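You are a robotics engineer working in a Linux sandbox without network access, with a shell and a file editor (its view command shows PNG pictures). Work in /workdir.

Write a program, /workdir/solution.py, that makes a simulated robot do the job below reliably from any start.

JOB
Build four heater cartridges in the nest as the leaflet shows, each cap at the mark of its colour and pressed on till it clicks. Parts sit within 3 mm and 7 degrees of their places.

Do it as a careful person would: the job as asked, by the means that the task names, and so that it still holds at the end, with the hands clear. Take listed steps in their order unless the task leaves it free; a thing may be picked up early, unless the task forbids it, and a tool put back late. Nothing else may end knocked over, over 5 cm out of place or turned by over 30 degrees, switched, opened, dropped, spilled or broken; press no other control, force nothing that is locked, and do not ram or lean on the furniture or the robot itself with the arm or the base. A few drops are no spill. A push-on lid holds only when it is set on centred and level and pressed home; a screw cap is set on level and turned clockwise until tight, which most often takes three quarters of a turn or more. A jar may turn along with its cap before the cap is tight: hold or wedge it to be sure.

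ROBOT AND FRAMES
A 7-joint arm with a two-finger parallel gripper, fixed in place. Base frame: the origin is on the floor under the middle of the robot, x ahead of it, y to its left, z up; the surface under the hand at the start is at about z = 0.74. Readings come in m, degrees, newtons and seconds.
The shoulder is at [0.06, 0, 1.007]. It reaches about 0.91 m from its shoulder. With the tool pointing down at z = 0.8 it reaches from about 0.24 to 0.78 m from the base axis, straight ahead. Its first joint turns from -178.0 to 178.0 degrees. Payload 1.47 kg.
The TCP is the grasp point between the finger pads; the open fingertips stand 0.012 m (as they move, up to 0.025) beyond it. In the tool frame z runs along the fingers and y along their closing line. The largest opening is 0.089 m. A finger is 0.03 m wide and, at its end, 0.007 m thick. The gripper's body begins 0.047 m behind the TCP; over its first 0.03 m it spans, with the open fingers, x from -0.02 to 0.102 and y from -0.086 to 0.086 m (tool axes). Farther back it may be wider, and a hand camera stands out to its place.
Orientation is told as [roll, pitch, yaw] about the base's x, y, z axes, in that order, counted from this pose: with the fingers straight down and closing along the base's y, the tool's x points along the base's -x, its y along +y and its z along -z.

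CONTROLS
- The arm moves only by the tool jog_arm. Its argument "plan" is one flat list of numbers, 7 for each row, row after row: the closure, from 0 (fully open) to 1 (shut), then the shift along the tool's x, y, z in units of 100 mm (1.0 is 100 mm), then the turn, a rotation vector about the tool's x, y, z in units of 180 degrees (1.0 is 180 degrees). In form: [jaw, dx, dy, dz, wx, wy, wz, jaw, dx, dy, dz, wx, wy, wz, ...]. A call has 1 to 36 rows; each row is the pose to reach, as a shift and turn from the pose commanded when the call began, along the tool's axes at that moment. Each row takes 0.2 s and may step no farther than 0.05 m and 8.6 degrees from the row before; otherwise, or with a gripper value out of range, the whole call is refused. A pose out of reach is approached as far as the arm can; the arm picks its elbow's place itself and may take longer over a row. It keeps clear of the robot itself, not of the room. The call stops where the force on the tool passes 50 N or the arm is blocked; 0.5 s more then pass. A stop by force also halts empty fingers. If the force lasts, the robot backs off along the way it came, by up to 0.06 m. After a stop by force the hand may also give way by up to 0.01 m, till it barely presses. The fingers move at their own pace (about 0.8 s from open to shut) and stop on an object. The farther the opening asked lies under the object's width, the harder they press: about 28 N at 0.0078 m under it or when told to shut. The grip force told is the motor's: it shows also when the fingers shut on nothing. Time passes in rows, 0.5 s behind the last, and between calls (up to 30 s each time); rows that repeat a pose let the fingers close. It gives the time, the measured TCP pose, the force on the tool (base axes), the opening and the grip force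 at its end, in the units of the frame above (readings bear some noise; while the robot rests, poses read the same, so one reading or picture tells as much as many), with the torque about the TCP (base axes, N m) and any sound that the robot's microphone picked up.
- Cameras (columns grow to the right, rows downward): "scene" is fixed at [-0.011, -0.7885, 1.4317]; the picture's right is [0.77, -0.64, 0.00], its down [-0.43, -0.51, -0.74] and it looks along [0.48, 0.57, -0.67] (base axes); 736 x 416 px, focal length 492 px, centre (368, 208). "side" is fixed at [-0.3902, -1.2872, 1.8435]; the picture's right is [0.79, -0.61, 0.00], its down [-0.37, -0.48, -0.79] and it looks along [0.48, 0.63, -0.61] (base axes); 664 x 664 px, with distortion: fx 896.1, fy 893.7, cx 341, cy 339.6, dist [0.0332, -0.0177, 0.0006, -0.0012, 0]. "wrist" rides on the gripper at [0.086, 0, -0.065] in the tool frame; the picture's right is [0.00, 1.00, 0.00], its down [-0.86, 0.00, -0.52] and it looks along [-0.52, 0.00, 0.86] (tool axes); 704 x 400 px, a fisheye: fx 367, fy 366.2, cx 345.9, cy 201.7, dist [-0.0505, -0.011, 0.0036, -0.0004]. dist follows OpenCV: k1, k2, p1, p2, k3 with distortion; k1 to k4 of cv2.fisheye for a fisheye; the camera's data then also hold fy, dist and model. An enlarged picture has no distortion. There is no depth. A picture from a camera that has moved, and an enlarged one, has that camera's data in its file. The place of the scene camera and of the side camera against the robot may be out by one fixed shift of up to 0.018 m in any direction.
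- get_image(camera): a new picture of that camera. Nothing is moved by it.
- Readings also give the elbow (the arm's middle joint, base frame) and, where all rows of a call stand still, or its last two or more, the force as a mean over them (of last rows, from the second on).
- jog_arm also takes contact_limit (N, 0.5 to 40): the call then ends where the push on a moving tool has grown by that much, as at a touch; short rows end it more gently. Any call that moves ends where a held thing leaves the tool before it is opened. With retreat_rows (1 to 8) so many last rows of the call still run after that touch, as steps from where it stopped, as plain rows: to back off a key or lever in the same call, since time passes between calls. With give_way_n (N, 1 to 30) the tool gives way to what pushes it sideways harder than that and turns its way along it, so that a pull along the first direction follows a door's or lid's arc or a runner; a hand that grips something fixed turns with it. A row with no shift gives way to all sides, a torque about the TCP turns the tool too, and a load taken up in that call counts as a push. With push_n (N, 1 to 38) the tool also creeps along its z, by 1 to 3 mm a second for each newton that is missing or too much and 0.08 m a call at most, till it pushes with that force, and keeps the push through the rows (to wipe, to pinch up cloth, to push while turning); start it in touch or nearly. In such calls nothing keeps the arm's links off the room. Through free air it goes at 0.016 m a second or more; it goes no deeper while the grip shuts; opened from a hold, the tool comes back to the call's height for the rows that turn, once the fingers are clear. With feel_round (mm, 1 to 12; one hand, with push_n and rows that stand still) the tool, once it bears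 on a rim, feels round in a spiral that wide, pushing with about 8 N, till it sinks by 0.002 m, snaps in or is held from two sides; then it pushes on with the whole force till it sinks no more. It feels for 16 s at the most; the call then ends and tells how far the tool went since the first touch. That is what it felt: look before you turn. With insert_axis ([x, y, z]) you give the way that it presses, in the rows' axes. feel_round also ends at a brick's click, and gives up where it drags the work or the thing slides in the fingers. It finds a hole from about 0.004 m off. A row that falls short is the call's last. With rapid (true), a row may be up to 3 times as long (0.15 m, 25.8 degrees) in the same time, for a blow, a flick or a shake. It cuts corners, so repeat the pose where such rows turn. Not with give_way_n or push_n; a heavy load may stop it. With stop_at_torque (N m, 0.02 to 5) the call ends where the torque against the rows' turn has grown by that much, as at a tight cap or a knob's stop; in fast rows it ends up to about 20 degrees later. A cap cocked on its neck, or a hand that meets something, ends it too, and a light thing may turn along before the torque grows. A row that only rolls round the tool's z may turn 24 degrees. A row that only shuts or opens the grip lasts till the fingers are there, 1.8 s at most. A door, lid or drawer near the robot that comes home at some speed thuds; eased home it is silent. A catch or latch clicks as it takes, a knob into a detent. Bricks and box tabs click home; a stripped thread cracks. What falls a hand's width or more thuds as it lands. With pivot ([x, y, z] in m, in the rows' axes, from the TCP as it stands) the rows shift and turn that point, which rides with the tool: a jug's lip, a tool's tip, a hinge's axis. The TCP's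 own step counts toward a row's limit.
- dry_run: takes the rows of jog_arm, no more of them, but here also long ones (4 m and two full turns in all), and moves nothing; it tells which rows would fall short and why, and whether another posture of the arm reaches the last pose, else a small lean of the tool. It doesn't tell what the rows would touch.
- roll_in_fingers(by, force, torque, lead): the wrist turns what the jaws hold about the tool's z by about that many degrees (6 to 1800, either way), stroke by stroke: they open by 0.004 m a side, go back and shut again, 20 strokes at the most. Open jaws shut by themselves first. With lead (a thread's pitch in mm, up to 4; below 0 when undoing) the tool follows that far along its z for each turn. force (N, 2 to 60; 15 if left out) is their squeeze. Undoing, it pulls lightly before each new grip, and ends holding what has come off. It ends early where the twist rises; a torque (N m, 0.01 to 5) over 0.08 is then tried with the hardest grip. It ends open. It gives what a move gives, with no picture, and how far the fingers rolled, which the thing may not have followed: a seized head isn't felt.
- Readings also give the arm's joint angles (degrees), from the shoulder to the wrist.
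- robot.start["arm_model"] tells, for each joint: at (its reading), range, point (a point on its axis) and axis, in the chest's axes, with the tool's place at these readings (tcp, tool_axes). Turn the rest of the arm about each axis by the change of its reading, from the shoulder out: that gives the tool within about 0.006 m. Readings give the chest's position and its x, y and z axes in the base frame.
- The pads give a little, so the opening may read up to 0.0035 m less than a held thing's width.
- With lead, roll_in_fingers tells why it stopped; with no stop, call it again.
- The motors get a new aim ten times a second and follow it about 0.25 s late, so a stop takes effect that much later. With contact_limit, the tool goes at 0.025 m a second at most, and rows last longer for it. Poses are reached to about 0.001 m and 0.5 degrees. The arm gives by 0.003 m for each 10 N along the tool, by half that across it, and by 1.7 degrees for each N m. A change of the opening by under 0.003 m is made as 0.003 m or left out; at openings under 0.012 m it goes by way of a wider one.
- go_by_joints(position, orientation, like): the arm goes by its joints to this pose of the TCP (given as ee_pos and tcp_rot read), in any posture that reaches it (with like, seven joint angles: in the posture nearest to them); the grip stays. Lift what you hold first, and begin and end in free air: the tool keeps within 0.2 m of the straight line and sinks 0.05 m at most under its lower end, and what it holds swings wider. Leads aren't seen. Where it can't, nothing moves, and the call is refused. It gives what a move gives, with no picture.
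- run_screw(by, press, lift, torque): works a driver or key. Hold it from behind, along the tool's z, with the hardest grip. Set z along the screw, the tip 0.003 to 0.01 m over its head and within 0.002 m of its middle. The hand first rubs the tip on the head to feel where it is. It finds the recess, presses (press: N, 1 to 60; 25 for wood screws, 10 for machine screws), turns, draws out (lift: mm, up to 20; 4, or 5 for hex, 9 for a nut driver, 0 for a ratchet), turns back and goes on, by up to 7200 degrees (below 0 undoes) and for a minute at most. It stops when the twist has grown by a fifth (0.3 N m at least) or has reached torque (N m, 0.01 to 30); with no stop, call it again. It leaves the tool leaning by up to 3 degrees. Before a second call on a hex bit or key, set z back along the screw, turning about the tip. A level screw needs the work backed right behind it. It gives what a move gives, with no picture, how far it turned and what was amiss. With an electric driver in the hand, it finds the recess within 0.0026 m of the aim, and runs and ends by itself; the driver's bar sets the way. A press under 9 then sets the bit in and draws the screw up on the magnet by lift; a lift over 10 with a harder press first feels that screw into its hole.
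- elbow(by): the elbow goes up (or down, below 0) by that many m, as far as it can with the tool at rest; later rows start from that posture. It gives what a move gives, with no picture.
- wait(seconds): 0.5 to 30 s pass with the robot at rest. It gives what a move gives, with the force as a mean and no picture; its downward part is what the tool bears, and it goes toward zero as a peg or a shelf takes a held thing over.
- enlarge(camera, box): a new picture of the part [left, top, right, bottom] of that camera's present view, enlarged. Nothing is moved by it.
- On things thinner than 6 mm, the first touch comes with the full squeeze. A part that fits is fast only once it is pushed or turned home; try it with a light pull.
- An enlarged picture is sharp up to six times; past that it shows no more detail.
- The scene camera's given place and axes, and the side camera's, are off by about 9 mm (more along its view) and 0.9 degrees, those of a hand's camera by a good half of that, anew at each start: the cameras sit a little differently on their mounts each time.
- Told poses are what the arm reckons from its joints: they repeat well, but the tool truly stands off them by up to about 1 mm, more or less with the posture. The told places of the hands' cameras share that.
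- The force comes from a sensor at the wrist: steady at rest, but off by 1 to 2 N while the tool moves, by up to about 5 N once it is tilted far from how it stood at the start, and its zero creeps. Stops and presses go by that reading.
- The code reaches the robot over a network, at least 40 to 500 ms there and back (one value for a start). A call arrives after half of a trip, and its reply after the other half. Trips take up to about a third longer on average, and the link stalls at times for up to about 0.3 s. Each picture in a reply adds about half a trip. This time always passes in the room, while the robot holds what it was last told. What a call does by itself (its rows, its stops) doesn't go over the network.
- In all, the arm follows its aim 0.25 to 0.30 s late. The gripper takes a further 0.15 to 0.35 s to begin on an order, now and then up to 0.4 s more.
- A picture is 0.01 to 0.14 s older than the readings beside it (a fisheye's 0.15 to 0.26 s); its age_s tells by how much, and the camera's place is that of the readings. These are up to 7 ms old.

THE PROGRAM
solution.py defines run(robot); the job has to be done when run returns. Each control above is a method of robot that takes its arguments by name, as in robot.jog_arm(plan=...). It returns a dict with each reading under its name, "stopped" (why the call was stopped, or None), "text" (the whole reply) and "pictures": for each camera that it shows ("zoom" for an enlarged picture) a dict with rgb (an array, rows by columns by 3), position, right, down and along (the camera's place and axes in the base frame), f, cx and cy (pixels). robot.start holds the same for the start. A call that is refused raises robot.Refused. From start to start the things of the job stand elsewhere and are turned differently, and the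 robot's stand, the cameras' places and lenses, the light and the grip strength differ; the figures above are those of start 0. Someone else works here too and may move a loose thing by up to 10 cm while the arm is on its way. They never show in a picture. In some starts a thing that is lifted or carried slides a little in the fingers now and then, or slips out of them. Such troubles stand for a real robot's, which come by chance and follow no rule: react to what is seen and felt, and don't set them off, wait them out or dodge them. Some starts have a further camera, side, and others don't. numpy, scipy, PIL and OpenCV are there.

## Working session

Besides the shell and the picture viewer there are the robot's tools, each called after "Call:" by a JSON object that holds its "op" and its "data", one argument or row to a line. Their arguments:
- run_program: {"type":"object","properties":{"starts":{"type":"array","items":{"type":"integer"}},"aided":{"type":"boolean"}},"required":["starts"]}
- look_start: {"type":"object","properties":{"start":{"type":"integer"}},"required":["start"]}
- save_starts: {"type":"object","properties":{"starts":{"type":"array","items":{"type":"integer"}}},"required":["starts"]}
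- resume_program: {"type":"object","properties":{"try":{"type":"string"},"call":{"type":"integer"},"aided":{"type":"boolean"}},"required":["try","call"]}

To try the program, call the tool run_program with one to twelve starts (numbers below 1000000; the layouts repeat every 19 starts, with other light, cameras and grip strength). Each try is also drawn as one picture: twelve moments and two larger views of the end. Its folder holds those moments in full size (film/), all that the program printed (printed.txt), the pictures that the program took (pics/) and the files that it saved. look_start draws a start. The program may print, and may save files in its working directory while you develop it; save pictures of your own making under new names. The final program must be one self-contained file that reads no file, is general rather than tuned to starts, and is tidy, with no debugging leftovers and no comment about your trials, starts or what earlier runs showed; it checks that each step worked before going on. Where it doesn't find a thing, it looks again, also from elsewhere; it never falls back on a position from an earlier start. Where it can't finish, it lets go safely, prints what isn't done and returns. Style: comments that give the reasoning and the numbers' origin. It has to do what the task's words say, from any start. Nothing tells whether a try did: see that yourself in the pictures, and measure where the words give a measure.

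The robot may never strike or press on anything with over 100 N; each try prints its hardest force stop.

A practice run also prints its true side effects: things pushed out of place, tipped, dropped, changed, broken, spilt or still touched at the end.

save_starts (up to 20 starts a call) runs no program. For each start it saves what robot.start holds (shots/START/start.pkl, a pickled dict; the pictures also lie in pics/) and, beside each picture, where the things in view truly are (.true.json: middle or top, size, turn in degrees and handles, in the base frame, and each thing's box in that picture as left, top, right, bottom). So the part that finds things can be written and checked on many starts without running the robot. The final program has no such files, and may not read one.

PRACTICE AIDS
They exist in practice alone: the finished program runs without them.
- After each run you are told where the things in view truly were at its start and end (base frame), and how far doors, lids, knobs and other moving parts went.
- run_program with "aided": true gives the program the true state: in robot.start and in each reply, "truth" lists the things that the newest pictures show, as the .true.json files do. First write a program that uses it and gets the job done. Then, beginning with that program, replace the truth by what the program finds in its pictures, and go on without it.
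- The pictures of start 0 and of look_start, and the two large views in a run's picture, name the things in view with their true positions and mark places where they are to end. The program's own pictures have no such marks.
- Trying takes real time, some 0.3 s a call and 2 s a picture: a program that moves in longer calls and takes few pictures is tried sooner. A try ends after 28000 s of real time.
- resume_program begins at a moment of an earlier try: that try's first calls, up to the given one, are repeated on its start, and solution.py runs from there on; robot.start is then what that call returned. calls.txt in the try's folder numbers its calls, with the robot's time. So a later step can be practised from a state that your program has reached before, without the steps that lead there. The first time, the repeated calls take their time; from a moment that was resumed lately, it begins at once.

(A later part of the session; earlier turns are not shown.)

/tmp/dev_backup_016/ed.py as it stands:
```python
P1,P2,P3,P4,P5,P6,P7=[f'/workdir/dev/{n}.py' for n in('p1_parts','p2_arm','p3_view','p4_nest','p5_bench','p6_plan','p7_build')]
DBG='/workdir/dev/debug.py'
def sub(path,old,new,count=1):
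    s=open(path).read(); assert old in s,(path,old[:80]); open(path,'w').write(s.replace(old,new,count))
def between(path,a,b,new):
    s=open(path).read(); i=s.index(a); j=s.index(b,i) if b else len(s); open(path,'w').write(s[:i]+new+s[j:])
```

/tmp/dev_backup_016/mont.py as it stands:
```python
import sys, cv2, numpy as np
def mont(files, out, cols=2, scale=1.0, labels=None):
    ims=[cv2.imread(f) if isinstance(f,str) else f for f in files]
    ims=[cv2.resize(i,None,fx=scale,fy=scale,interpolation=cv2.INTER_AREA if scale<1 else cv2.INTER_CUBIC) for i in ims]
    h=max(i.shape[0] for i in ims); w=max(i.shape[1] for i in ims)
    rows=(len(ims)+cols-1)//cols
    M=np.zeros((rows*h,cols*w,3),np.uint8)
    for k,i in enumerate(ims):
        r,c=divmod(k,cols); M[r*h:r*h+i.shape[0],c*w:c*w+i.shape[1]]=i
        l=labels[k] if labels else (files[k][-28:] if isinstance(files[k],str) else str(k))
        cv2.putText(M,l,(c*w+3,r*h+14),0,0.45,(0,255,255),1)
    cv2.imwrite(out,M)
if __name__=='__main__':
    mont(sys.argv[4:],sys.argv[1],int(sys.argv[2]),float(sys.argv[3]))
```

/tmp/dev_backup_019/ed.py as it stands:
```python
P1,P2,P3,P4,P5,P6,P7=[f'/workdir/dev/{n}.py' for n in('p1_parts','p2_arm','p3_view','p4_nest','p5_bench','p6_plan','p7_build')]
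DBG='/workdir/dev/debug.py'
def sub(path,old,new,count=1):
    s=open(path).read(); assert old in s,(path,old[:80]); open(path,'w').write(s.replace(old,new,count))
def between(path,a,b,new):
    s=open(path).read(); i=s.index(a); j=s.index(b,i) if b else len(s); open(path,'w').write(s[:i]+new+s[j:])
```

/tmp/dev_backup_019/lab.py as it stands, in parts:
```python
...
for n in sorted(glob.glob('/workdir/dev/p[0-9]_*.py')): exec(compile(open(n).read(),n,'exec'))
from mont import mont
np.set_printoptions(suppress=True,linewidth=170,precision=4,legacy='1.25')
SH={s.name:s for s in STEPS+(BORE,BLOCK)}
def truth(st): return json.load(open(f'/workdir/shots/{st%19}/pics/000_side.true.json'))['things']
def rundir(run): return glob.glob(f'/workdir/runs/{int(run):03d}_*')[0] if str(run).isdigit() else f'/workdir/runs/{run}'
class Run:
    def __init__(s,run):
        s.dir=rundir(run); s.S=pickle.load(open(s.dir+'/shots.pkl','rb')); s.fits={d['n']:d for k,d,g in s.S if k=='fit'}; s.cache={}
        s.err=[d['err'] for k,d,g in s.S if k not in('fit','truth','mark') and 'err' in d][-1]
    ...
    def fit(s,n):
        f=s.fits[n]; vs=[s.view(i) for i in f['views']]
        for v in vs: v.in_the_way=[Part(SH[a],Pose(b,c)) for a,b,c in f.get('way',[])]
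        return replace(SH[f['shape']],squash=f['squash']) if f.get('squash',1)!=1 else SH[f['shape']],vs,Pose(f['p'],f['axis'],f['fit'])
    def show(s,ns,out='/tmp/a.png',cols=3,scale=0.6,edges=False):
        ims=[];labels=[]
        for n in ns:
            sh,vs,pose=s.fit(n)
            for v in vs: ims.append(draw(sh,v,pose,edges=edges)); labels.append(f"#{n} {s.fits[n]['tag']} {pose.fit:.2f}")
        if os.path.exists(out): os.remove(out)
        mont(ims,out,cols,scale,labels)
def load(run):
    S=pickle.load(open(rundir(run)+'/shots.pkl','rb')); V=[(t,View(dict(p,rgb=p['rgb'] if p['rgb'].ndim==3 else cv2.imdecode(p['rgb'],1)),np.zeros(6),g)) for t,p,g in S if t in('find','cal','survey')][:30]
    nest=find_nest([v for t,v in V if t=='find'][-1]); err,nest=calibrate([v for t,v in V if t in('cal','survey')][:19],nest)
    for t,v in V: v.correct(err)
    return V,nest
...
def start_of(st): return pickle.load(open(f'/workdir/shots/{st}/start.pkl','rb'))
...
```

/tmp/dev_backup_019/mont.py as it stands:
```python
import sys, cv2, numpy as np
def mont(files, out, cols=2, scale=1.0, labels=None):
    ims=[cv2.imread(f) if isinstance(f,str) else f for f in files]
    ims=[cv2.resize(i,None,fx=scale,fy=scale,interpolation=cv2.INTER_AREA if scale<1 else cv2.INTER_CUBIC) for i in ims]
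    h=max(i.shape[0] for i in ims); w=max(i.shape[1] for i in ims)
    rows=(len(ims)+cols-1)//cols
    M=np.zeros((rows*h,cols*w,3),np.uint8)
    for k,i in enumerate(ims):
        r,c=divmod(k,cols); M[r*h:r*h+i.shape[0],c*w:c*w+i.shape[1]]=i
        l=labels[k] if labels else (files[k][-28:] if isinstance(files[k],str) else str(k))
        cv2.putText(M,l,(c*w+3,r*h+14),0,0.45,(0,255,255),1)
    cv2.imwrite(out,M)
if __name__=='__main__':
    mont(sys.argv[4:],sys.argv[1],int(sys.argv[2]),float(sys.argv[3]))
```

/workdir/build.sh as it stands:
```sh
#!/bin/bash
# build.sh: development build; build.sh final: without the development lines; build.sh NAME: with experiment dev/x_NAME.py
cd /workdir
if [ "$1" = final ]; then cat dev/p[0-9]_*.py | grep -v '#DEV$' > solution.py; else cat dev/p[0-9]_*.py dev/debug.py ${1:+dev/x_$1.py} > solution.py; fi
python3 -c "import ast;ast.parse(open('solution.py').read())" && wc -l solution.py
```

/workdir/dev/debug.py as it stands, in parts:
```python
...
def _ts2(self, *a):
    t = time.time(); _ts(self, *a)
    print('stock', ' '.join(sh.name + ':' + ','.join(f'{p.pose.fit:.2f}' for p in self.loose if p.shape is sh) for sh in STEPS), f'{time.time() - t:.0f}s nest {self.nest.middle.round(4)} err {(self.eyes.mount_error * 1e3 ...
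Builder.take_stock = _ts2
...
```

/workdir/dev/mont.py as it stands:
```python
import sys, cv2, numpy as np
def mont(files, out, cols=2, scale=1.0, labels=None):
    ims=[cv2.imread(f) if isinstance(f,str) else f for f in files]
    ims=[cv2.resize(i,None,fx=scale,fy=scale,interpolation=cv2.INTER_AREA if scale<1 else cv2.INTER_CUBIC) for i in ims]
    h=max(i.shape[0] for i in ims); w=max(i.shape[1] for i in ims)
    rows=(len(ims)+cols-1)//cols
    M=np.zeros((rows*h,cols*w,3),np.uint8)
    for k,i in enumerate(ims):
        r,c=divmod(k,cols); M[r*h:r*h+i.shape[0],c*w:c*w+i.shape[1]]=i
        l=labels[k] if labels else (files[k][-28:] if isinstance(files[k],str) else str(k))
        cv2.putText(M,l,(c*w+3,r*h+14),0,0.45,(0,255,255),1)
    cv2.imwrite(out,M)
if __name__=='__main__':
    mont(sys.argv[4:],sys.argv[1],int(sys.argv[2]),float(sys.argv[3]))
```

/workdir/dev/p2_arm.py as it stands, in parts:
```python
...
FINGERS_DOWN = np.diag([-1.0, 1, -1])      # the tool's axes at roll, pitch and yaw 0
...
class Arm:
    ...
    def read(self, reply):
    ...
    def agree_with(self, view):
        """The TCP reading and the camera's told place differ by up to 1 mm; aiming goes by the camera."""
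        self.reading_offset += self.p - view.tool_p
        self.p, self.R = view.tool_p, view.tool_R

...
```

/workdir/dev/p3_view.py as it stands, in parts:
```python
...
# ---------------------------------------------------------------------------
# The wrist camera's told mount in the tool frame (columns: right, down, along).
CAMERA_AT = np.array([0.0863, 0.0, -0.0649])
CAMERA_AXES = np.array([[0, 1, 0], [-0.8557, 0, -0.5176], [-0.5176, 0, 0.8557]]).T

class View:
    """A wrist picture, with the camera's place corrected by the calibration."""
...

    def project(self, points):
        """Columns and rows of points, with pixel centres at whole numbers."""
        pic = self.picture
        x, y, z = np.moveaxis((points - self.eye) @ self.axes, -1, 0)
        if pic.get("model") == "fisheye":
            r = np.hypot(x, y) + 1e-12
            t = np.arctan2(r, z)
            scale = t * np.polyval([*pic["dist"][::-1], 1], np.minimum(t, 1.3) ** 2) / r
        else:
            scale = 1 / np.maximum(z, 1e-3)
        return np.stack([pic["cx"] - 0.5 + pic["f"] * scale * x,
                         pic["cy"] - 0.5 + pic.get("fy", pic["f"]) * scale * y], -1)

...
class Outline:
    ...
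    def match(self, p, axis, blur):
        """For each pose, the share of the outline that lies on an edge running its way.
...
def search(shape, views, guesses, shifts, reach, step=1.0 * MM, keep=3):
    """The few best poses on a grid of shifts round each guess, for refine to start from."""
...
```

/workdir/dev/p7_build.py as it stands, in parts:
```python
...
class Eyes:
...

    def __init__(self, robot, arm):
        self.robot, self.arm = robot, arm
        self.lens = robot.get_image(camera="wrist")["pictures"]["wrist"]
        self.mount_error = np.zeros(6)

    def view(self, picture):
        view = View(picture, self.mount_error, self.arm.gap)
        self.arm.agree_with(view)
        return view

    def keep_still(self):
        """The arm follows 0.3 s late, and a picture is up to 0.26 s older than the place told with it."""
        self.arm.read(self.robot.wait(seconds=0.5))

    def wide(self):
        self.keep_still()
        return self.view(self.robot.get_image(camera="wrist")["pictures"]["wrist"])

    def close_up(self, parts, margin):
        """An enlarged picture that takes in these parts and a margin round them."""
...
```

```bash
cd /workdir; grep -n -E "looking again|given up|STOP|thud|while putting|on the way|rake|detour|^(unit|contact)|go_by" runs/025_start61/log.txt | cut -c1-185 | head -90
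```

```text
102:unit blue: at [0.6662 0.3694 0.7528] [ 0.97 -0.14  0.21] fit 0.50 tilt 180 [-6.  0. 32.] cost 1.3 lay 0.9
105:blue unit: the unit is not in the fingers; looking again
110:unit blue: at [0.6669 0.3721 0.7528] [ 0.97 -0.11  0.2 ] fit 0.54 tilt -0 [ 0.  0. 32.] cost 1.5 lay 0.9
113:blue unit: the unit is not in the fingers; looking again
118:unit blue: at [0.667  0.3721 0.7528] [ 0.97 -0.11  0.2 ] fit 0.50 tilt 180 [-6.  0. 32.] cost 2.3 lay 0.9
120:blue unit: the fingers met something short of the unit; looking again
125:unit blue: at [0.8632 0.245  0.7528] [ 0.8  -0.57  0.21] fit 0.64 tilt 180 [ 0.  0. 32.] cost 2.1 lay 0.9
128:blue unit: the unit is not in the fingers; looking again
133:unit blue: at [0.8641 0.2468 0.7534] [ 0.81 -0.54  0.22] fit 0.56 tilt -0 [ 0.  0. 32.] cost 4.0 lay 0.9
136:blue unit: the unit is not in the fingers; looking again
141:unit blue: at [0.8646 0.2469 0.753 ] [ 0.82 -0.54  0.21] fit 0.56 tilt 180 [ 0.  0. 32.] cost 4.2 lay 0.9
144:blue unit: the unit is not in the fingers; looking again
149:unit blue: at [0.8458 0.3063 0.7528] [0.97 0.11 0.21] fit 0.63 tilt 120 [-8.  0. 18.] cost 2.2 lay 1.6
153:unit blue: at [0.1917 0.4778 0.7528] [0.03 0.98 0.2 ] fit 0.59 tilt 60 [ 4.  0. 18.] cost 0.8 
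164:unit green: at [0.8636 0.247  0.7528] [ 0.83 -0.53  0.2 ] fit 0.53 tilt 180 [ 0.  0. 32.] cost 2.3 lay 0.9
167:green unit: the unit is not in the fingers; looking again
172:unit green: at [0.8639 0.2468 0.7534] [ 0.82 -0.53  0.22] fit 0.54 tilt -0 [ 0.  0. 32.] cost 4.0 lay 0.9
175:green unit: the unit is not in the fingers; looking again
180:unit green: at [0.8641 0.2471 0.7528] [ 0.83 -0.52  0.2 ] fit 0.53 tilt 180 [ 0.  0. 32.] cost 4.3 lay 0.9
183:green unit: the unit is not in the fingers; looking again
188:unit green: at [0.6666 0.372  0.7528] [ 0.97 -0.11  0.21] fit 0.51 tilt 180 [ 0.  0. 32.] cost 1.0 lay 0.9
191:green unit: the unit is not in the fingers; looking again
196:unit green: at [0.6661 0.372  0.7528] [ 0.97 -0.11  0.2 ] fit 0.48 tilt -0 [ 0.  0. 32.] cost 1.7 lay 0.9
198:green unit: the fingers met something short of the unit; looking again
203:unit green: at [0.6662 0.372  0.7528] [ 0.97 -0.11  0.2 ] fit 0.52 tilt 180 [-6.  0. 32.] cost 1.7 lay 0.9
206:green unit: the unit is not in the fingers; looking again
211:unit green: at [0.5751 0.459  0.7528] [ 0.32 -0.93  0.2 ] fit 0.62 tilt 60 [ 0.  0. 18.] cost 2.6 
214:    go_by_joints no: it found no way there; nothing moved [0.485 0.4   0.982] [   0.   60. -140.] [ 48.   8.  -0. 141.  15. -29.  -9.]
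223:unit yellow: at [0.6658 0.3723 0.7528] [ 0.97 -0.09  0.2 ] fit 0.50 tilt 180 [ 0.  0. 32.] cost 1.0 lay 0.9
226:yellow unit: the unit is not in the fingers; looking again
231:unit yellow: at [0.6658 0.3721 0.7528] [ 0.97 -0.09  0.21] fit 0.50 tilt -0 [ 0.  0. 32.] cost 1.4 lay 0.9
233:yellow unit: the fingers met something short of the unit; looking again
238:unit yellow: at [0.6659 0.3723 0.7528] [ 0.97 -0.09  0.2 ] fit 0.50 tilt 180 [ 0.  0. 32.] cost 1.6 lay 0.9
240:yellow unit: the fingers met something short of the unit; looking again
245:unit yellow: at [0.8639 0.2473 0.7534] [ 0.82 -0.53  0.22] fit 0.56 tilt 180 [ 0.  0. 32.] cost 2.2 lay 0.9
248:yellow unit: the unit is not in the fingers; looking again
253:unit yellow: at [0.8642 0.2476 0.7536] [ 0.82 -0.52  0.22] fit 0.53 tilt -0 [ 0.  0. 32.] cost 4.0 lay 0.9
256:yellow unit: the unit is not in the fingers; looking again
261:unit yellow: at [0.8641 0.2475 0.7534] [ 0.82 -0.52  0.22] fit 0.53 tilt 180 [ 0.  0. 32.] cost 4.2 lay 0.9
264:yellow unit: the unit is not in the fingers; looking again
269:rake unit at [0.8636 0.2476 0.7536] [ 0.83 -0.52  0.22] way [-1.  0.  0.] cost 4.4 lean 45 facing 0 depth 34
282:rake unit at [0.8234 0.2509 0.7528] [ 0.65 -0.74  0.17] way [-0.77  0.64  0.  ] cost 3.7 lean 45 facing 0 depth 34
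295:unit yellow: at [0.7927 0.2833 0.7528] [ 0.54 -0.81  0.21] fit 0.49 tilt 180 [ 0.  0. 32.] cost 0.9 lay 0.9
298:yellow unit: the unit is not in the fingers; looking again
303:unit yellow: at [0.7926 0.2833 0.7531] [ 0.54 -0.81  0.22] fit 0.48 tilt 180 [ 0.  0. 32.] cost 2.9 lay 0.9
306:yellow unit: the unit is not in the fingers; looking again
307:yellow unit: given up, as it is not in after 10 attempts
308:unit red: at [0.6659 0.3721 0.7532] [ 0.97 -0.09  0.22] fit 0.46 tilt 180 [ 0.  0. 32.] cost 0.9 lay 0.9
311:red unit: the unit is not in the fingers; looking again
317:unit red: at [0.6658 0.3723 0.7528] [ 0.97 -0.09  0.2 ] fit 0.52 tilt -0 [ 0.  0. 32.] cost 1.4 lay 0.9
320:red unit: the unit is not in the fingers; looking again
325:unit red: at [0.6653 0.372  0.7528] [ 0.97 -0.09  0.2 ] fit 0.50 tilt 180 [-6.  0. 32.] cost 2.0 lay 0.9
328:red unit: the unit is not in the fingers; looking again
333:unit red: at [0.7927 0.2839 0.7528] [ 0.55 -0.81  0.21] fit 0.51 tilt 180 [ 0.  0. 32.] cost 0.9 lay 0.9
336:red unit: the unit is not in the fingers; looking again
341:unit red: at [0.7925 0.2842 0.753 ] [ 0.55 -0.8   0.21] fit 0.52 tilt 180 [ 0.  0. 32.] cost 2.9 lay 0.9
345:unit red: at [0.3755 0.292  0.7528] [0.98 0.02 0.2 ] fit 0.62 tilt 60 [ 4.  0. 18.] cost 0.8 
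348:    go_by_joints no: it found no way there; nothing moved [0.406 0.481 1.018] [   0.   60. -130.] [ 62.   4.  -0. 138.  26. -24. -18.]
349:    go_by_joints no: it found no way there; nothing moved [0.406 0.481 1.018] [   0.   60. -130.] [ 62.   4.  -0. 138.  26. -24. -18.]
358:contact blue: at [0.5603 0.118  0.7559] [0. 0. 1.] fit 0.63 tilt -0 [ 0.  0. 18.] cost 0.0 
361:blue contact: the contact is not in the fingers; looking again
366:contact blue: at [0.5595 0.1163 0.7559] [0. 0. 1.] fit 0.88 tilt -0 [ 0.  0. 18.] cost 0.0 
369:blue contact: the contact is not in the fingers; looking again
375:contact blue: at [0.6279 0.08   0.7559] [0. 0. 1.] fit 0.87 tilt -0 [ 0.  0. 18.] cost 0.0 
378:blue contact: the contact is not in the fingers; looking again
383:contact blue: at [0.6277 0.0785 0.7559] [0. 0. 1.] fit 0.87 tilt -0 [ 0.  0. 18.] cost 0.0 
386:    STOP 3039.3 stopped in row 2: the held thing left the tool; the commanded pose is now the measured one
387:blue contact: the contact is not in the fingers; looking again
392:contact blue: at [0.6266 0.0872 0.7427] [-0. -0. -1.] fit 0.72 tilt -120 [-17.   0.  25.] cost 3.2 lay 13.0
395:    go_by_joints no: it found no way there; nothing moved [0.347 0.327 0.882] [ -0.  -8. 150.] [ 46.   2.   0. 130.  10.  50.  69.]
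397:contact blue: at [0.3282 0.3369 0.7461] [-0.84  0.43 -0.34] fit 0.53 tilt -70 [-18.   0.  18.] cost 2.3 lay 5.8
401:blue contact: the contact did not stay where it was laid; looking again
406:contact blue: at [0.1954 0.4491 0.7457] [-0.85  0.39 -0.36] fit 0.56 tilt -70 [-18.   0.  18.] cost 2.5 lay 5.9
410:contact blue: at [0.3294 0.3281 0.7387] [-0. -0. -1.] fit 0.69 tilt -120 [-17.   0.  25.] cost 3.8 lay 13.0
414:contact blue: at [0.3226 0.3456 0.746 ] [-0.85  0.4  -0.34] fit 0.54 tilt -70 [-18.   0.  18.] cost 2.3 lay 5.9
418:contact blue: at [0.3317 0.3303 0.7392] [ 0.03  0.08 -1.  ] fit 0.67 tilt -130 [-16.   0.  30.] cost 3.0 lay 13.3
421:blue contact: the contact is not in the fingers; looking again
422:blue contact: given up, as it is not in after 10 attempts
423:contact green: at [0.5585 0.1173 0.7559] [0. 0. 1.] fit 0.87 tilt -0 [ 0.  0. 18.] cost 0.0 
426:green contact: the contact is not in the fingers; looking again
432:contact green: at [0.5586 0.1142 0.7559] [0. 0. 1.] fit 0.87 tilt -0 [ 0.  0. 18.] cost 0.0 
435:green contact: the contact is not in the fingers; looking again
440:contact green: at [0.56   0.1117 0.7559] [0. 0. 1.] fit 0.88 tilt -0 [ 0.  0. 18.] cost 0.0 
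443:green contact: the contact is not in the fingers; looking again
448:contact green: at [0.3309 0.3351 0.7387] [-0. -0. -1.] fit 0.70 tilt -120 [-17.   0.  25.] cost 3.8 lay 13.0
452:contact green: at [0.3924 0.2765 0.7461] [ 0.42 -0.84 -0.34] fit 0.52 tilt -70 [-18.   0.  18.] cost 2.3 lay 5.8
456:contact green: at [0.1843 0.4627 0.7392] [ 0.05  0.07 -1.  ] fit 0.70 tilt 170 [ 2.  0. 31.] cost 0.0 lay 16.5
460:contact green: at [0.3128 0.4209 0.7461] [ 0.82 -0.46 -0.34] fit 0.53 tilt -70 [-18.   0.  18.] cost 2.2 lay 5.8
464:contact green: at [0.185  0.4655 0.7457] [-0.52 -0.77 -0.36] fit 0.72 tilt -60 [-17.   0.  15.] cost 2.8 lay 5.1
467:    go_by_joints no: it found no way there; nothing moved [0.253 0.447 0.987] [  -0.  -18. -120.] [66. 18. -0. 90.  2. 90.  5.]
```

```bash
cd /workdir; sed -n '1,12p;100,112p;358,368p' runs/025_start61/log.txt | cut -c1-200; grep -h "grip " runs/025_start61/log.txt | cut -c1-22 | tr -s ' ' | cut -d' ' -f3,4 | tr '\n' ';'
```

```text
  #1 t101 inspect unit fit 0.64 p [0.8632 0.245  0.7528] off-vertical 77.9 
  #2 t109 inspect unit fit 0.63 p [0.8458 0.3063 0.7528] off-vertical 78.1 
  #3 t118 inspect unit fit 0.62 p [0.5751 0.459  0.7528] off-vertical 78.2 
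  #4 t125 inspect unit fit 0.50 p [0.6662 0.3694 0.7528] off-vertical 77.9 
stock shell:0.64,0.64,0.56,0.50 wick:0.67,0.67,0.64,0.61 unit:0.50,0.62,0.63,0.64 contact:0.63,0.62,0.54,0.47 cap:0.73,0.73,0.69,0.68 67s nest [0.4752 0.4329 0.7699] err [ 14.1  -0.1 -11.2   6.2  -3.7
shell blue: at [0.2901 0.672  0.8059] [0. 0. 1.] fit 0.64 tilt -0 [0. 0. 7.] cost 1.3 
  #5 t132 pick shell fit 0.88 p [0.2908 0.6722 0.8065] off-vertical 0.0 
    open? 71 176
    grip 28.8 20.9 f [-0.72  0.3   0.43]
  #6 t146 held shell fit 0.78 p [0.5358 0.3712 0.8433] off-vertical 0.2 hand [-1.   0.5  7.3] 
  #7 t146 target bore fit 0.86 p [0.5367 0.3711 0.7699] off-vertical 0.0 
    foot [-0.27  0.76]
  #43 t409 held wick fit 0.71 p [0.414  0.4951 0.8249] off-vertical 0.2 hand [1.8 0.3 9.7] 
  #44 t416 seated wick fit 0.80 p [0.4129 0.4948 0.7924] off-vertical 0.0 off [-0.8  0.4  0.5]
unit blue: at [0.6662 0.3694 0.7528] [ 0.97 -0.14  0.21] fit 0.50 tilt 180 [-6.  0. 32.] cost 1.3 lay 0.9
  #45 t424 pick unit fit 0.66 p [0.6668 0.3694 0.7528] off-vertical 77.9 
    grip 0.0 21.7 f [-0.47 -0.18  0.25]
blue unit: the unit is not in the fingers; looking again
  #46 t439 seated unit fit 0.50 p [0.5412 0.3751 0.8152] off-vertical 0.0 off [4.5 3.7 8.7]
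  #47 t439 seated unit fit 0.50 p [0.5413 0.3751 0.8154] off-vertical 0.0 off [4.5 3.7 8.9]
  #48 t500 inspect unit fit 0.54 p [0.6669 0.3721 0.7528] off-vertical 78.6 
stock shell: wick: unit:0.54,0.64,0.62,0.63 contact:0.63,0.54,0.62,0.47 cap:0.73,0.68,0.73,0.69 19s nest [0.4752 0.4329 0.7699] err [ 14.1  -0.1 -11.2   6.2  -3.7   1.7]
unit blue: at [0.6669 0.3721 0.7528] [ 0.97 -0.11  0.2 ] fit 0.54 tilt -0 [ 0.  0. 32.] cost 1.5 lay 0.9
  #49 t511 pick unit fit 0.66 p [0.6665 0.3725 0.7528] off-vertical 78.6 
    grip 0.0 22.3 f [-0.49 -0.21  0.07]
contact blue: at [0.5603 0.118  0.7559] [0. 0. 1.] fit 0.63 tilt -0 [ 0.  0. 18.] cost 0.0 
  #160 t2764 pick contact fit 0.90 p [0.5602 0.1175 0.757 ] off-vertical 0.0 
    grip 3.6 0.0 f [-2.08 -1.04  4.09]
blue contact: the contact is not in the fingers; looking again
  #161 t2778 seated contact fit 0.30 p [0.5346 0.3749 0.8211] off-vertical 0.0 off [-2.1  3.5 -1.8]
  #162 t2778 seated contact fit 0.27 p [0.5419 0.3706 0.8262] off-vertical 0.0 off [ 5.2 -0.8  3.3]
  #163 t2838 inspect contact fit 0.88 p [0.5595 0.1163 0.7559] off-vertical 0.0 
stock shell: wick: unit:0.47 contact:0.88,0.54,0.62,0.47 cap:0.73,0.73,0.68,0.69 18s nest [0.4752 0.4329 0.7699] err [ 14.1  -0.1 -11.2   6.2  -3.7   1.7]
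contact blue: at [0.5595 0.1163 0.7559] [0. 0. 1.] fit 0.88 tilt -0 [ 0.  0. 18.] cost 0.0 
  #164 t2846 pick contact fit 0.87 p [0.5601 0.1167 0.757 ] off-vertical 0.0 
    grip 4.3 0.2 f [-2.02 -0.82  4.02]
28.8 20.9;28.8 22.0;28.8 22.1;28.8 21.7;19.2 5.2;19.6 4.3;18.7 3.8;19.2 3.9;0.0 21.7;0.0 22.3;0.0 22.2;0.0 21.5;0.0 22.8;24.8 20.2;24.4 16.6;0.0 22.1;0.0 21.2;0.0 22.3;0.0 22.0;0.0 22.2;24.8 19.3;0.0 22.6;0.0 22.6;0.0 22.7;0.0 20.7;0.0 21.1;0.0 22.9;0.0 22.5;0.0 22.9;0.0 22.0;0.0 22.7;7.2 28.1;24.4 16.5;3.6 0.0;4.3 0.2;3.6 0.0;12.7 22.1;18.7 16.2;18.4 16.5;18.4 16.9;19.2 17.2;18.4 16.4;12.0 0.6;5.6 0.0;4.0 0.0;4.3 0.1;19.2 17.9;18.4 16.7;18.4 16.3;18.4 16.6;18.4 16.9;18.7 16.8;4.0 0.0;18.4 16.6;19.9 21.6;18.4 17.1;19.2 18.2;18.4 16.9;12.0 0.0;19.2 16.7;18.4 16.6;
```

```bash
cd /workdir; cat > /tmp/t.py <<'E'
exec(open('dev/lab.py').read())
r=Run('025_start61'); R=np.loadtxt('runs/025_start61/reads.txt')
for n,t in ((5,132),(45,424),(160,2764)):
    sh,vs,pose=r.fit(n); v=vs[0]
    i=np.argmin(np.abs(R[:,0]-t)); print(n,'tool_p',v.tool_p,'ee',R[i-1:i+5,[0,1,2,3,-3,-2,-1]], (R[i,1:4]-v.tool_p)@v.tool_R*1e3)
r.show([45,160,6],cols=3,scale=0.7)
for st in range(0,38,3):
    s=start_of(st); v=View(s['pictures']['wrist'],np.zeros(6),0.089); print(st,((np.array(s['ee_pos'])-v.tool_p)@v.tool_R*1e3).round(1),end='; ')
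E
rm -f /tmp/a.png; python3 /tmp/t.py; grep -h "^stock" runs/0{15,16,19,20,25}*/log.txt | sed 's/.*err//' | uniq | tr -s ' ' | tr '\n' ' '
```

```text
5 tool_p [0.2895 0.6703 0.8486] ee [[131.1      0.2901   0.673    0.8521   0.1      0.0415   0.    ]
 [132.3      0.2908   0.6722   0.8519   0.3      0.0415   0.1   ]
 [134.1      0.2925   0.6743   0.8383   0.       0.0415   0.    ]
 [136.       0.2914   0.6744   0.8166   0.4      0.0415   0.1   ]
 [138.       0.2914   0.6744   0.8166   0.8      0.0288  20.9   ]
 [139.3      0.2914   0.6738   0.8516  -0.2      0.0288  20.8   ]] [ 2.2254  0.5442 -3.3158]
45 tool_p [0.6533 0.3726 0.8193] ee [[422.9      0.6527   0.3738   0.8227  -0.6      0.0192   0.1   ]
 [424.2      0.6533   0.3747   0.8235   0.       0.0192   0.    ]
 [426.1      0.6555   0.3732   0.8096  -0.1      0.0192   0.1   ]
 [428.       0.6602   0.3725   0.7889  -0.1      0.0192   0.    ]
 [430.1      0.6601   0.3726   0.7891   0.6      0.      21.7   ]
 [431.5      0.6601   0.3726   0.789    0.3      0.      21.8   ]] [ 2.7837  0.6005 -3.7164]
160 tool_p [0.559  0.12   0.8089] ee [[2762.        0.5617    0.1208    0.8122    0.9       0.0248    0.1   ]
 [2764.        0.5617    0.1207    0.8124    0.8       0.0248    0.    ]
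 [2766.        0.5628    0.1177    0.7991    1.        0.0248    0.1   ]
 [2767.        0.5631    0.1183    0.7774    1.2       0.0248    0.1   ]
 [2770.        0.5636    0.1199    0.7804    5.3       0.0036    0.    ]
 [2771.        0.5636    0.1198    0.7804    5.2       0.0036    0.    ]] [ 2.7397 -0.2231 -3.5456]
0 [-0.6  0.3  0.2]; 3 [-0.5  0.5 -0.2]; 6 [-0.6 -0.3 -0. ]; 9 [-0.5 -0.6 -0.1]; 12 [ 0.3 -0.8 -0. ]; 15 [-0.5  0.8 -0.1]; 18 [-0.7 -0.5 -0.2]; 21 [-0.7 -0.7 -0. ]; 24 [-0.9  0.3  0. ]; 27 [-1.  -0.4 -0.1]; 30 [ 0.   0.9 -0.2]; 33 [ 0.3 -0.8 -0. ]; 36 [-0.4  0.6 -0. ];  [-5.6 -0.1 -1.3 10.6 6.7 4.9]  [-2. 0.6 0.2 4.6 7.7 -3.2]  [-1.6 -0.5 -3.1 1.8 -5.3 3.6]  [-1.1 -0.8 0.9 -0.9 10. 0.1]  [-2.6 1.9 3.1 1.1 -4.1 -1.1]  [ 2.2 2.4 -8.8 2. 1.9 -2.9]  [-0.2 -1.6 2.3 10. 3.4 2.1]  [-2.1 1. 7.4 7.2 -9.3 -1.2]  [-0.8 3.7 2. -0.3 -6.8 -2.9]  [ 1. -5.6 0.9 12. 3.3 -3.4]  [-2.5 -3.6 -1.1 8.7 -3.1 -5.4]  [ 0.2 -1.2 1.5 10.4 2.6 3.3]  [-2.4 1.2 7.1 6.8 -7.6 -0.1]  [ 8. -0.3 -1.6 -0.3 -4.1 -0.7]  [ 1. -5.8 1.8 12.4 2.2 -4. ]  [ 2.9 -2.4 -8.5 -2.7 -9.8 7. ]  [ 3.4 -5.2 1.3 -7.1 1.5 -1.8]  [-1.9 3.1 9.9 -0.9 -0.2 2. ]  [-2.6 -1.3 0.7 1.6 1.6 4.7]  [ 0.2 -1.6 0.6 2.9 -8.6 -0.2]  [-4.2 0.5 6.3 -2.6 -9.6 -5.1]  [-0.9 -2. -1.3 -1.8 -2.8 1.8]  [ 0.7 1.4 -2.5 -3.4 -3.3 -0.3]  [ 1.3 1.2 -2.5 3.4 -9.4 7.8]  [1.9 1.2 6.1 4.1 5.6 3.4]  [ 14.1 -0.1 -11.2 6.2 -3.7 1.7]  [-2.4 1.9 3. -0.3 -0.1 -4.4] 
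```

```bash
cd /workdir; ls runs/025_start61/pics | head -4; cat > /tmp/t.py <<'E'
exec(open('dev/lab.py').read())
for d in sorted(glob.glob('runs/02[05]_start*')):
    S=pickle.load(open(d+'/shots.pkl','rb')); R=np.loadtxt(d+'/reads.txt'); out=[]
    pics=[p for k,p,g in S if k in('find','cal','survey')][:20]
    for p in pics:
        v=View(dict(p,rgb=None),np.zeros(6),0); i=np.argmin(np.linalg.norm(R[:60,1:4]-v.tool_p,axis=1))
        RR=Rotation.from_euler('xyz',R[i,4:7],degrees=True).as_matrix()@FINGERS_DOWN
        out.append(np.r_[(R[i,1:4]-v.tool_p)@v.tool_R*1e3, np.degrees(Rotation.from_matrix(RR.T@v.tool_R).as_rotvec())])
    out=np.array(out); p=pics[0]
    print(d[5:],np.median(out,0).round(1),out.std(0).round(1),p['f'],p['cx'],p['cy'],np.round(p['dist'],3),p.get('age_s'))
E
python3 /tmp/t.py
```

```text
000_scene.json
000_scene.png
000_side.json
000_side.png
020_start47 [-0.6  0.3 -0.2  0.1  0.1 -0.1] [0.4 0.5 0.3 0.1 0.  0.1] 367.0 345.9 201.7 [-0.05  -0.011  0.004 -0.   ] 0.181
020_start48 [ 0.6  0.1  0.1  0.1 -0.  -0.1] [0.5 0.4 0.4 0.1 0.1 0.1] 367.0 345.9 201.7 [-0.05  -0.011  0.004 -0.   ] 0.19
020_start50 [-0.1 -0.5  0.   0.   0.   0. ] [0.4 0.4 0.3 0.  0.1 0. ] 367.0 345.9 201.7 [-0.05  -0.011  0.004 -0.   ] 0.189
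020_start51 [ 0.3  0.1 -0.  -0.   0.  -0. ] [0.3 0.5 0.2 0.1 0.1 0.1] 367.0 345.9 201.7 [-0.05  -0.011  0.004 -0.   ] 0.2
020_start52 [-0.2  0.6 -0.2  0.1  0.   0. ] [0.4 0.4 0.3 0.1 0.1 0.1] 367.0 345.9 201.7 [-0.05  -0.011  0.004 -0.   ] 0.223
020_start54 [-0.7 -0.1 -0.3 -0.   0.  -0. ] [0.4 0.5 0.3 0.1 0.1 0.1] 367.0 345.9 201.7 [-0.05  -0.011  0.004 -0.   ] 0.21
025_start57 [-0.4  0.6 -0.1 -0.1  0.1  0.1] [0.4 0.4 0.2 0.  0.  0. ] 367.0 345.9 201.7 [-0.05  -0.011  0.004 -0.   ] 0.229
025_start58 [ 0.3  0.2  0.1 -0.   0.1 -0. ] [0.3 0.4 0.3 0.  0.  0.1] 367.0 345.9 201.7 [-0.05  -0.011  0.004 -0.   ] 0.177
025_start59 [ 0.1  0.2 -0.1  0.1  0.1 -0. ] [0.4 0.4 0.3 0.1 0.1 0.1] 367.0 345.9 201.7 [-0.05  -0.011  0.004 -0.   ] 0.235
025_start60 [ 0.3  0.2 -0.   0.   0.1  0. ] [0.3 0.3 0.2 0.1 0.1 0.1] 367.0 345.9 201.7 [-0.05  -0.011  0.004 -0.   ] 0.186
025_start61 [ 2.4 -0.  -3.4 -0.  -0.  -0. ] [0.4 0.4 0.3 0.1 0.1 0.1] 367.0 345.9 201.7 [-0.05  -0.011  0.004 -0.   ] 0.202
025_start67 [-0.6 -0.4 -0.2 -0.   0.  -0. ] [0.4 0.4 0.3 0.1 0.  0. ] 367.0 345.9 201.7 [-0.05  -0.011  0.004 -0.   ] 0.178
```

Call:
{"op": "save_starts", "data": {
  "starts": [61]
}}

```text
shots/61: start.pkl, pics/000_scene.true.json, pics/000_wrist.true.json, pics/000_side.true.json
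```

Call:
{"op": "save_starts", "data": {
  "starts": [200,201,202,203,204,205,206,207,208,209,210,211,212,213,214,215,216,217,218,219]
}}

```text
shots/200: start.pkl, pics/000_scene.true.json, pics/000_wrist.true.json, pics/000_side.true.json
shots/201: start.pkl, pics/000_scene.true.json, pics/000_wrist.true.json, pics/000_side.true.json
shots/202: start.pkl, pics/000_scene.true.json, pics/000_wrist.true.json, pics/000_side.true.json
shots/203: start.pkl, pics/000_scene.true.json, pics/000_wrist.true.json, pics/000_side.true.json
shots/204: start.pkl, pics/000_scene.true.json, pics/000_wrist.true.json, pics/000_side.true.json
shots/205: start.pkl, pics/000_scene.true.json, pics/000_wrist.true.json, pics/000_side.true.json
shots/206: start.pkl, pics/000_scene.true.json, pics/000_wrist.true.json, pics/000_side.true.json
shots/207: start.pkl, pics/000_scene.true.json, pics/000_wrist.true.json, pics/000_side.true.json
shots/208: start.pkl, pics/000_scene.true.json, pics/000_wrist.true.json, pics/000_side.true.json
shots/209: start.pkl, pics/000_scene.true.json, pics/000_wrist.true.json, pics/000_side.true.json
shots/210: start.pkl, pics/000_scene.true.json, pics/000_wrist.true.json, pics/000_side.true.json
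shots/211: start.pkl, pics/000_scene.true.json, pics/000_wrist.true.json, pics/000_side.true.json
shots/212: start.pkl, pics/000_scene.true.json, pics/000_wrist.true.json, pics/000_side.true.json
shots/213: start.pkl, pics/000_scene.true.json, pics/000_wrist.true.json, pics/000_side.true.json
shots/214: start.pkl, pics/000_scene.true.json, pics/000_wrist.true.json, pics/000_side.true.json
shots/215: start.pkl, pics/000_scene.true.json, pics/000_wrist.true.json, pics/000_side.true.json
shots/216: start.pkl, pics/000_scene.true.json, pics/000_wrist.true.json, pics/000_side.true.json
shots/217: start.pkl, pics/000_scene.true.json, pics/000_wrist.true.json, pics/000_side.true.json
shots/218: start.pkl, pics/000_scene.true.json, pics/000_wrist.true.json, pics/000_side.true.json
shots/219: start.pkl, pics/000_scene.true.json, pics/000_wrist.true.json, pics/000_side.true.json
```

Call:
{"op": "save_starts", "data": {
  "starts": [1220,1221,1222,1223,1224,1225,1226,1227,1228,1229,1230,1231,1232,1233,1234,1235,1236,1237,1238,1239]
}}

```text
shots/1220: start.pkl, pics/000_scene.true.json, pics/000_wrist.true.json, pics/000_side.true.json
shots/1221: start.pkl, pics/000_scene.true.json, pics/000_wrist.true.json, pics/000_side.true.json
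shots/1222: start.pkl, pics/000_scene.true.json, pics/000_wrist.true.json, pics/000_side.true.json
shots/1223: start.pkl, pics/000_scene.true.json, pics/000_wrist.true.json, pics/000_side.true.json
shots/1224: start.pkl, pics/000_scene.true.json, pics/000_wrist.true.json, pics/000_side.true.json
shots/1225: start.pkl, pics/000_scene.true.json, pics/000_wrist.true.json, pics/000_side.true.json
shots/1226: start.pkl, pics/000_scene.true.json, pics/000_wrist.true.json, pics/000_side.true.json
shots/1227: start.pkl, pics/000_scene.true.json, pics/000_wrist.true.json, pics/000_side.true.json
shots/1228: start.pkl, pics/000_scene.true.json, pics/000_wrist.true.json, pics/000_side.true.json
shots/1229: start.pkl, pics/000_scene.true.json, pics/000_wrist.true.json, pics/000_side.true.json
shots/1230: start.pkl, pics/000_scene.true.json, pics/000_wrist.true.json, pics/000_side.true.json
shots/1231: start.pkl, pics/000_scene.true.json, pics/000_wrist.true.json, pics/000_side.true.json
shots/1232: start.pkl, pics/000_scene.true.json, pics/000_wrist.true.json, pics/000_side.true.json
shots/1233: start.pkl, pics/000_scene.true.json, pics/000_wrist.true.json, pics/000_side.true.json
shots/1234: start.pkl, pics/000_scene.true.json, pics/000_wrist.true.json, pics/000_side.true.json
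shots/1235: start.pkl, pics/000_scene.true.json, pics/000_wrist.true.json, pics/000_side.true.json
shots/1236: start.pkl, pics/000_scene.true.json, pics/000_wrist.true.json, pics/000_side.true.json
shots/1237: start.pkl, pics/000_scene.true.json, pics/000_wrist.true.json, pics/000_side.true.json
shots/1238: start.pkl, pics/000_scene.true.json, pics/000_wrist.true.json, pics/000_side.true.json
shots/1239: start.pkl, pics/000_scene.true.json, pics/000_wrist.true.json, pics/000_side.true.json
```

```bash
cd /workdir; cat > /tmp/t.py <<'E'
exec(open('dev/lab.py').read())
for st in sorted(int(x) for x in os.listdir('shots')):
    s=start_of(st); p=s['pictures']['wrist']; v=View(p,np.zeros(6),0.089)
    RR=Rotation.from_euler('xyz',s['tcp_rot'],degrees=True).as_matrix()@FINGERS_DOWN
    d=(np.array(s['ee_pos'])-v.tool_p)@v.tool_R*1e3; a=np.degrees(Rotation.from_matrix(RR.T@v.tool_R).as_rotvec())
    if st==0: print([k for k in p if k!='rgb'], list(s))
    if np.linalg.norm(d)>1.2 or np.abs(a).max()>0.3 or p['f']!=367 or p['rgb'].shape!=(400,704,3): print(st,d.round(1),a.round(2),p['f'],p['rgb'].shape)
print(len(os.listdir('shots')))
s=start_of(61); print(s['text'][:1500])
E
python3 /tmp/t.py
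```

```text
['position', 'right', 'down', 'along', 'f', 'cx', 'cy', 'fy', 'dist', 'model', 'age_s'] ['stopped', 'text', 't', 'ee_pos', 'tcp_rot', 'force', 'moment', 'finger_gap', 'grasp_force', 'joint angles', 'elbow', 'chest position', 'chest axes', 'pictures', 'arm_model']
19 [-0.4  0.7 -0.9] [0.04 0.04 0.05] 367.0 (400, 704, 3)
61 [ 1.5  0.3 -3.6] [0.08 0.05 0.  ] 367.0 (400, 704, 3)
209 [-1.2 -0.5  0. ] [-0.07  0.04  0.05] 367.0 (400, 704, 3)
219 [-1.1 -0.5 -0.4] [ 0.03  0.08 -0.03] 367.0 (400, 704, 3)
79
t: 0.0
ee_pos: [0.4537, 0.2818, 1.0121]
tcp_rot: [0.0, 0.0, 0.0]
force: [0.0, 0.0, 0.0]
moment: [0.0, 0.0, 0.0]
finger_gap: 0.0888
grasp_force: 0.0
joint angles: [31.1, 1.3, 4.5, 107.9, -0.1, 70.7, -144.3]
elbow: [0.108, 0.0341, 1.299]
chest position: [-0.0, -0.0001, 1.0071]
chest axes: [[1.0, 0.0004, 0.0], [-0.0004, 1.0, 0.0], [0.0, 0.0, 1.0]]
```

```bash
cd /workdir; rm -rf shots/12[23]? shots/2[01]?; cat > /tmp/t.py <<'E'
exec(open('dev/lab.py').read())
for d in sorted(glob.glob('runs/025_start*')):
    S=pickle.load(open(d+'/shots.pkl','rb')); R=np.loadtxt(d+'/reads.txt'); eq=[np.c_[np.zeros((3,3)),np.eye(3),np.zeros(3)]]; out=[]
    pics=[p for k,p,g in S if k in('find','cal','survey','zoom')][:120]; i0=0
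    off=np.array([2.4,0,-3.4])*1e-3*d.endswith('61')
    for n,p in enumerate(pics):
        v=View(dict(p,rgb=None),np.zeros(6),0); tp=v.tool_p+v.tool_R@off
        near=np.flatnonzero(np.linalg.norm(R[i0:,1:4]-tp,axis=1)<0.002)
        if not len(near): continue
        i=i0+near[0]
        if i+1<len(R) and np.linalg.norm(R[i+1,1:4]-tp)<0.002: i+=1
        i0=i; RR=Rotation.from_euler('xyz',R[i,4:7],degrees=True).as_matrix()@FINGERS_DOWN
        eq.append(np.c_[RR,np.eye(3),p['position']-R[i,1:4]]); A=np.vstack(eq); x=np.linalg.lstsq(A[:,:6],A[:,6],rcond=None)[0]
        if n in(0,19,60,119): out.append(str(((x[:3]-CAMERA_AT)*1e3).round(1)))
    print(d[5:],*out,'bias',(x[3:]*1e3).round(1),'res',((A[:,:6]@x-A[:,6]).std()*1e3).round(2))
    del S
E
python3 /tmp/t.py; grep -n "CAMERA_AT\|mount_error" dev/*.py | grep -v "^dev/x_" | cut -c1-170
```

```text
025_start57 [ 0.5 -0.4 -0. ] [-0.  -0.   0.3] [ 0.  -0.   0.3] bias [0.5 0.6 0.2] res 0.18
025_start58 [-0.4 -0.  -0.2] [-0.  -0.1 -0. ] [-0.2 -0.   0.2] [-0.1 -0.   0.2] bias [-0.7 -0.1  0.2] res 0.39
025_start59 [-0.2 -0.8  0.3] [ 0.1 -0.   0.2] [ 0.  -0.   0.2] bias [-0.5  0.4  0. ] res 0.25
025_start60 [-0.7 -0.6  0. ] [-0.1 -0.1  0.2] [-0.  -0.1  0.1] bias [-0.6  0.4  0.2] res 0.22
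025_start61 [-2.9  0.   3.7] [-2.1 -0.   3.7] [-2.1 -0.1  3.8] [-2.1 -0.   3.7] bias [-0.7 -0.2  0.1] res 0.2
025_start67 [ 0.6 -0.1  0.4] [ 0.1 -0.   0.1] [0.1 0.  0. ] [0.1 0.  0.2] bias [0.8 0.1 0.1] res 0.2
dev/debug.py:17:    _SH.append((kind, dict(picture, rgb=cv2.imencode('.png', picture['rgb'])[1], err=self.mount_error), self.arm.gap)); return v
dev/debug.py:32:    print('stock', ' '.join(sh.name + ':' + ','.join(f'{p.pose.fit:.2f}' for p in self.loose if p.shape is sh) for sh in STEPS), f'{time.time() - t:.0f}s 
dev/e6.py:18:            R=hand_facing(azimuth(nest.back)+yaw,lean); go(mid-R@(CAMERA_AT+dist*CAMERA_AXES[:,2]),R); views.append(wide('cal'))
dev/mkcache.py:10:        err=np.r_[(vs[0].eye-vs[0].tool_p)@vs[0].tool_R-CAMERA_AT, Rotation.from_matrix(vs[0].tool_R.T@vs[0].axes@CAMERA_AXES.T).as_rotvec()]
dev/p3_view.py:6:CAMERA_AT = np.array([0.0863, 0.0, -0.0649])
dev/p3_view.py:13:    def __init__(self, picture, mount_error, gap):
dev/p3_view.py:17:        self.tool_p = np.array(picture["position"]) - self.tool_R @ CAMERA_AT
dev/p3_view.py:20:        self.correct(mount_error)
dev/p3_view.py:22:    def correct(self, mount_error):
dev/p3_view.py:23:        self.eye = self.tool_p + self.tool_R @ (CAMERA_AT + mount_error[:3])
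dev/p3_view.py:24:        self.axes = self.tool_R @ Rotation.from_rotvec(mount_error[3:]).as_matrix() @ CAMERA_AXES
dev/p4_nest.py:82:    mount_error = np.zeros(6)
dev/p4_nest.py:96:        start = np.r_[mount_error, nest.middle, np.radians(azimuth(nest.back))]
dev/p4_nest.py:99:        mount_error, nest = x[:6], Nest(x[6:9], heading(np.degrees(x[9])), list(nest.marks))
dev/p4_nest.py:102:    return mount_error, nest
dev/p7_build.py:12:        self.mount_error = np.zeros(6)
dev/p7_build.py:15:        view = View(picture, self.mount_error, self.arm.gap)
dev/p7_build.py:31:        now = View(dict(self.lens, position=self.arm.p + self.arm.R @ CAMERA_AT, right=right, down=down, along=along),
dev/p7_build.py:32:                   self.mount_error, self.arm.gap)
dev/p7_build.py:178:            self.swing(marks - R @ (CAMERA_AT + distance * CAMERA_AXES[:, 2]), R)
dev/p7_build.py:182:        self.eyes.mount_error, self.nest = calibrate(views + from_above, self.nest)
```

```bash
cd /workdir; python3 - <<'E'
exec(open('dev/ed.py').read())
between(P3,"# The wrist camera's told mount","CAMERA_AXES =","# The wrist camera's axes in the tool frame, as the task tells them (columns: right, down, along).\n")
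between(P3,"    def __init__(self, picture, mount_error, gap):","    def project(",'''    def __init__(self, picture, mount, mount_error, gap):
        """mount is the camera's told place in the tool frame; mount_error the shift and turn to its true one."""
        self.picture, self.rgb, self.gap = picture, picture["rgb"], gap
        told = np.array([picture["right"], picture["down"], picture["along"]]).T
        self.tool_R = Rotation.from_matrix(told @ CAMERA_AXES.T).as_matrix()
        self.tool_p = picture["position"] - self.tool_R @ mount
        self.edge_maps = {}
        self.in_the_way = []        # parts that are known to hide what lies behind them
        self.correct(mount_error)

    def correct(self, mount_error):
        self.eye = self.picture["position"] + self.tool_R @ mount_error[:3]
        self.axes = self.tool_R @ Rotation.from_rotvec(mount_error[3:]).as_matrix() @ CAMERA_AXES

''')
between(P7,"    def __init__(self, robot, arm):","    def keep_still(",'''    def __init__(self, robot, arm):
        self.robot, self.arm = robot, arm
        self.mount, self.mount_error = None, np.zeros(6)
        # Rows of: told place of the camera - TCP reading = tool's axes @ mount + bias. To begin with, bias = 0.
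        self.equations = np.c_[np.zeros((3, 3)), np.eye(3), np.zeros(3)]
        self.lens = self.wide().picture

    def view(self, picture):
        """The camera's told mount can differ from the task's figure by millimetres, and the TCP reading
        has a bias of up to 1 mm. Pictures at many turns of the hand tell the one from the other."""
        arm = self.arm
        lever = picture["position"] - (arm.p + arm.reading_offset)
        self.equations = np.r_[self.equations, np.c_[arm.R, np.eye(3), lever]]
        self.mount = np.linalg.lstsq(self.equations[:, :6], self.equations[:, 6], rcond=None)[0][:3]
        view = View(picture, self.mount, self.mount_error, arm.gap)
        arm.agree_with(view)
        return view

''')
sub(P7,'''        now = View(dict(self.lens, position=self.arm.p + self.arm.R @ CAMERA_AT, right=right, down=down, along=along),
                   self.mount_error, self.arm.gap)
''','''        now = View(dict(self.lens, position=self.arm.p + self.arm.R @ self.mount, right=right, down=down, along=along),
                   self.mount, self.mount_error, self.arm.gap)
''')
sub(P7,"marks - R @ (CAMERA_AT + distance","marks - R @ (self.eyes.mount + distance")
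sub(DBG,"err=self.mount_error)","err=self.mount_error, mount=self.mount)")
sub(DBG,"err {(self.eyes.mount_error * 1e3).round(1)}')","err {(self.eyes.mount_error * 1e3).round(1)} mount {(self.eyes.mount * 1e3).round(1)}')")
sub('dev/lab.py',"from mont import mont\n","""from mont import mont
CAMERA_AT=np.array([0.0863,0,-0.0649]); _vi=View.__init__
View.__init__=lambda s,p,*a: _vi(s,p,*a) if len(a)==3 else _vi(s,p,p.get('mount',CAMERA_AT),*a)
""")
E
./build.sh; cat > /tmp/t.py <<'E'
import re,glob,numpy as np
for run in ('020','025'):
  F=[];L={}
  for f in sorted(glob.glob(f'/workdir/runs/{run}_start*/log.txt')):
    if '61' in f: continue
    cur=[]; name=None; first=True
    for l in open(f):
        m=re.match(r'(\w+) \w+: at',l)
        if m: name=m.group(1); first=True
        if l.startswith('    foot'): cur.append(np.linalg.norm(np.array(re.findall(r'-?\d+\.\d*',l),float)))
        if 'lowered' in l:
            if len(cur)==3: F.append(cur)
            cur=[]; s=float(re.search(r'short (-?[\d.]+)',l).group(1))
            if first: L.setdefault(name,[]).append(s>(5 if name=='cap' else 3))
            first=False
  if F: F=np.array(F); print('foot mean',F.mean(0).round(2),'p95',np.percentile(F,95,axis=0).round(2))
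  print(run,{k:(sum(v),len(v)) for k,v in L.items()})
E
python3 /tmp/t.py; grep -c detour runs/025*/log.txt; grep -c "go_by_joints no" runs/025*/log.txt; grep -h "on the way" runs/025*/log.txt
```

```text
1968 solution.py
020 {'shell': (3, 24), 'wick': (2, 24), 'unit': (0, 24), 'contact': (0, 23), 'cap': (1, 23)}
foot mean [0.54 0.58 0.61] p95 [1.02 1.13 1.14]
025 {'shell': (5, 20), 'wick': (0, 20), 'unit': (0, 20), 'contact': (0, 20), 'cap': (0, 20)}
runs/025_start57/log.txt:0
runs/025_start58/log.txt:0
runs/025_start59/log.txt:0
runs/025_start60/log.txt:3
runs/025_start61/log.txt:0
runs/025_start67/log.txt:0
runs/025_start57/log.txt:8
runs/025_start58/log.txt:7
runs/025_start59/log.txt:3
runs/025_start60/log.txt:0
runs/025_start61/log.txt:10
runs/025_start67/log.txt:3
```

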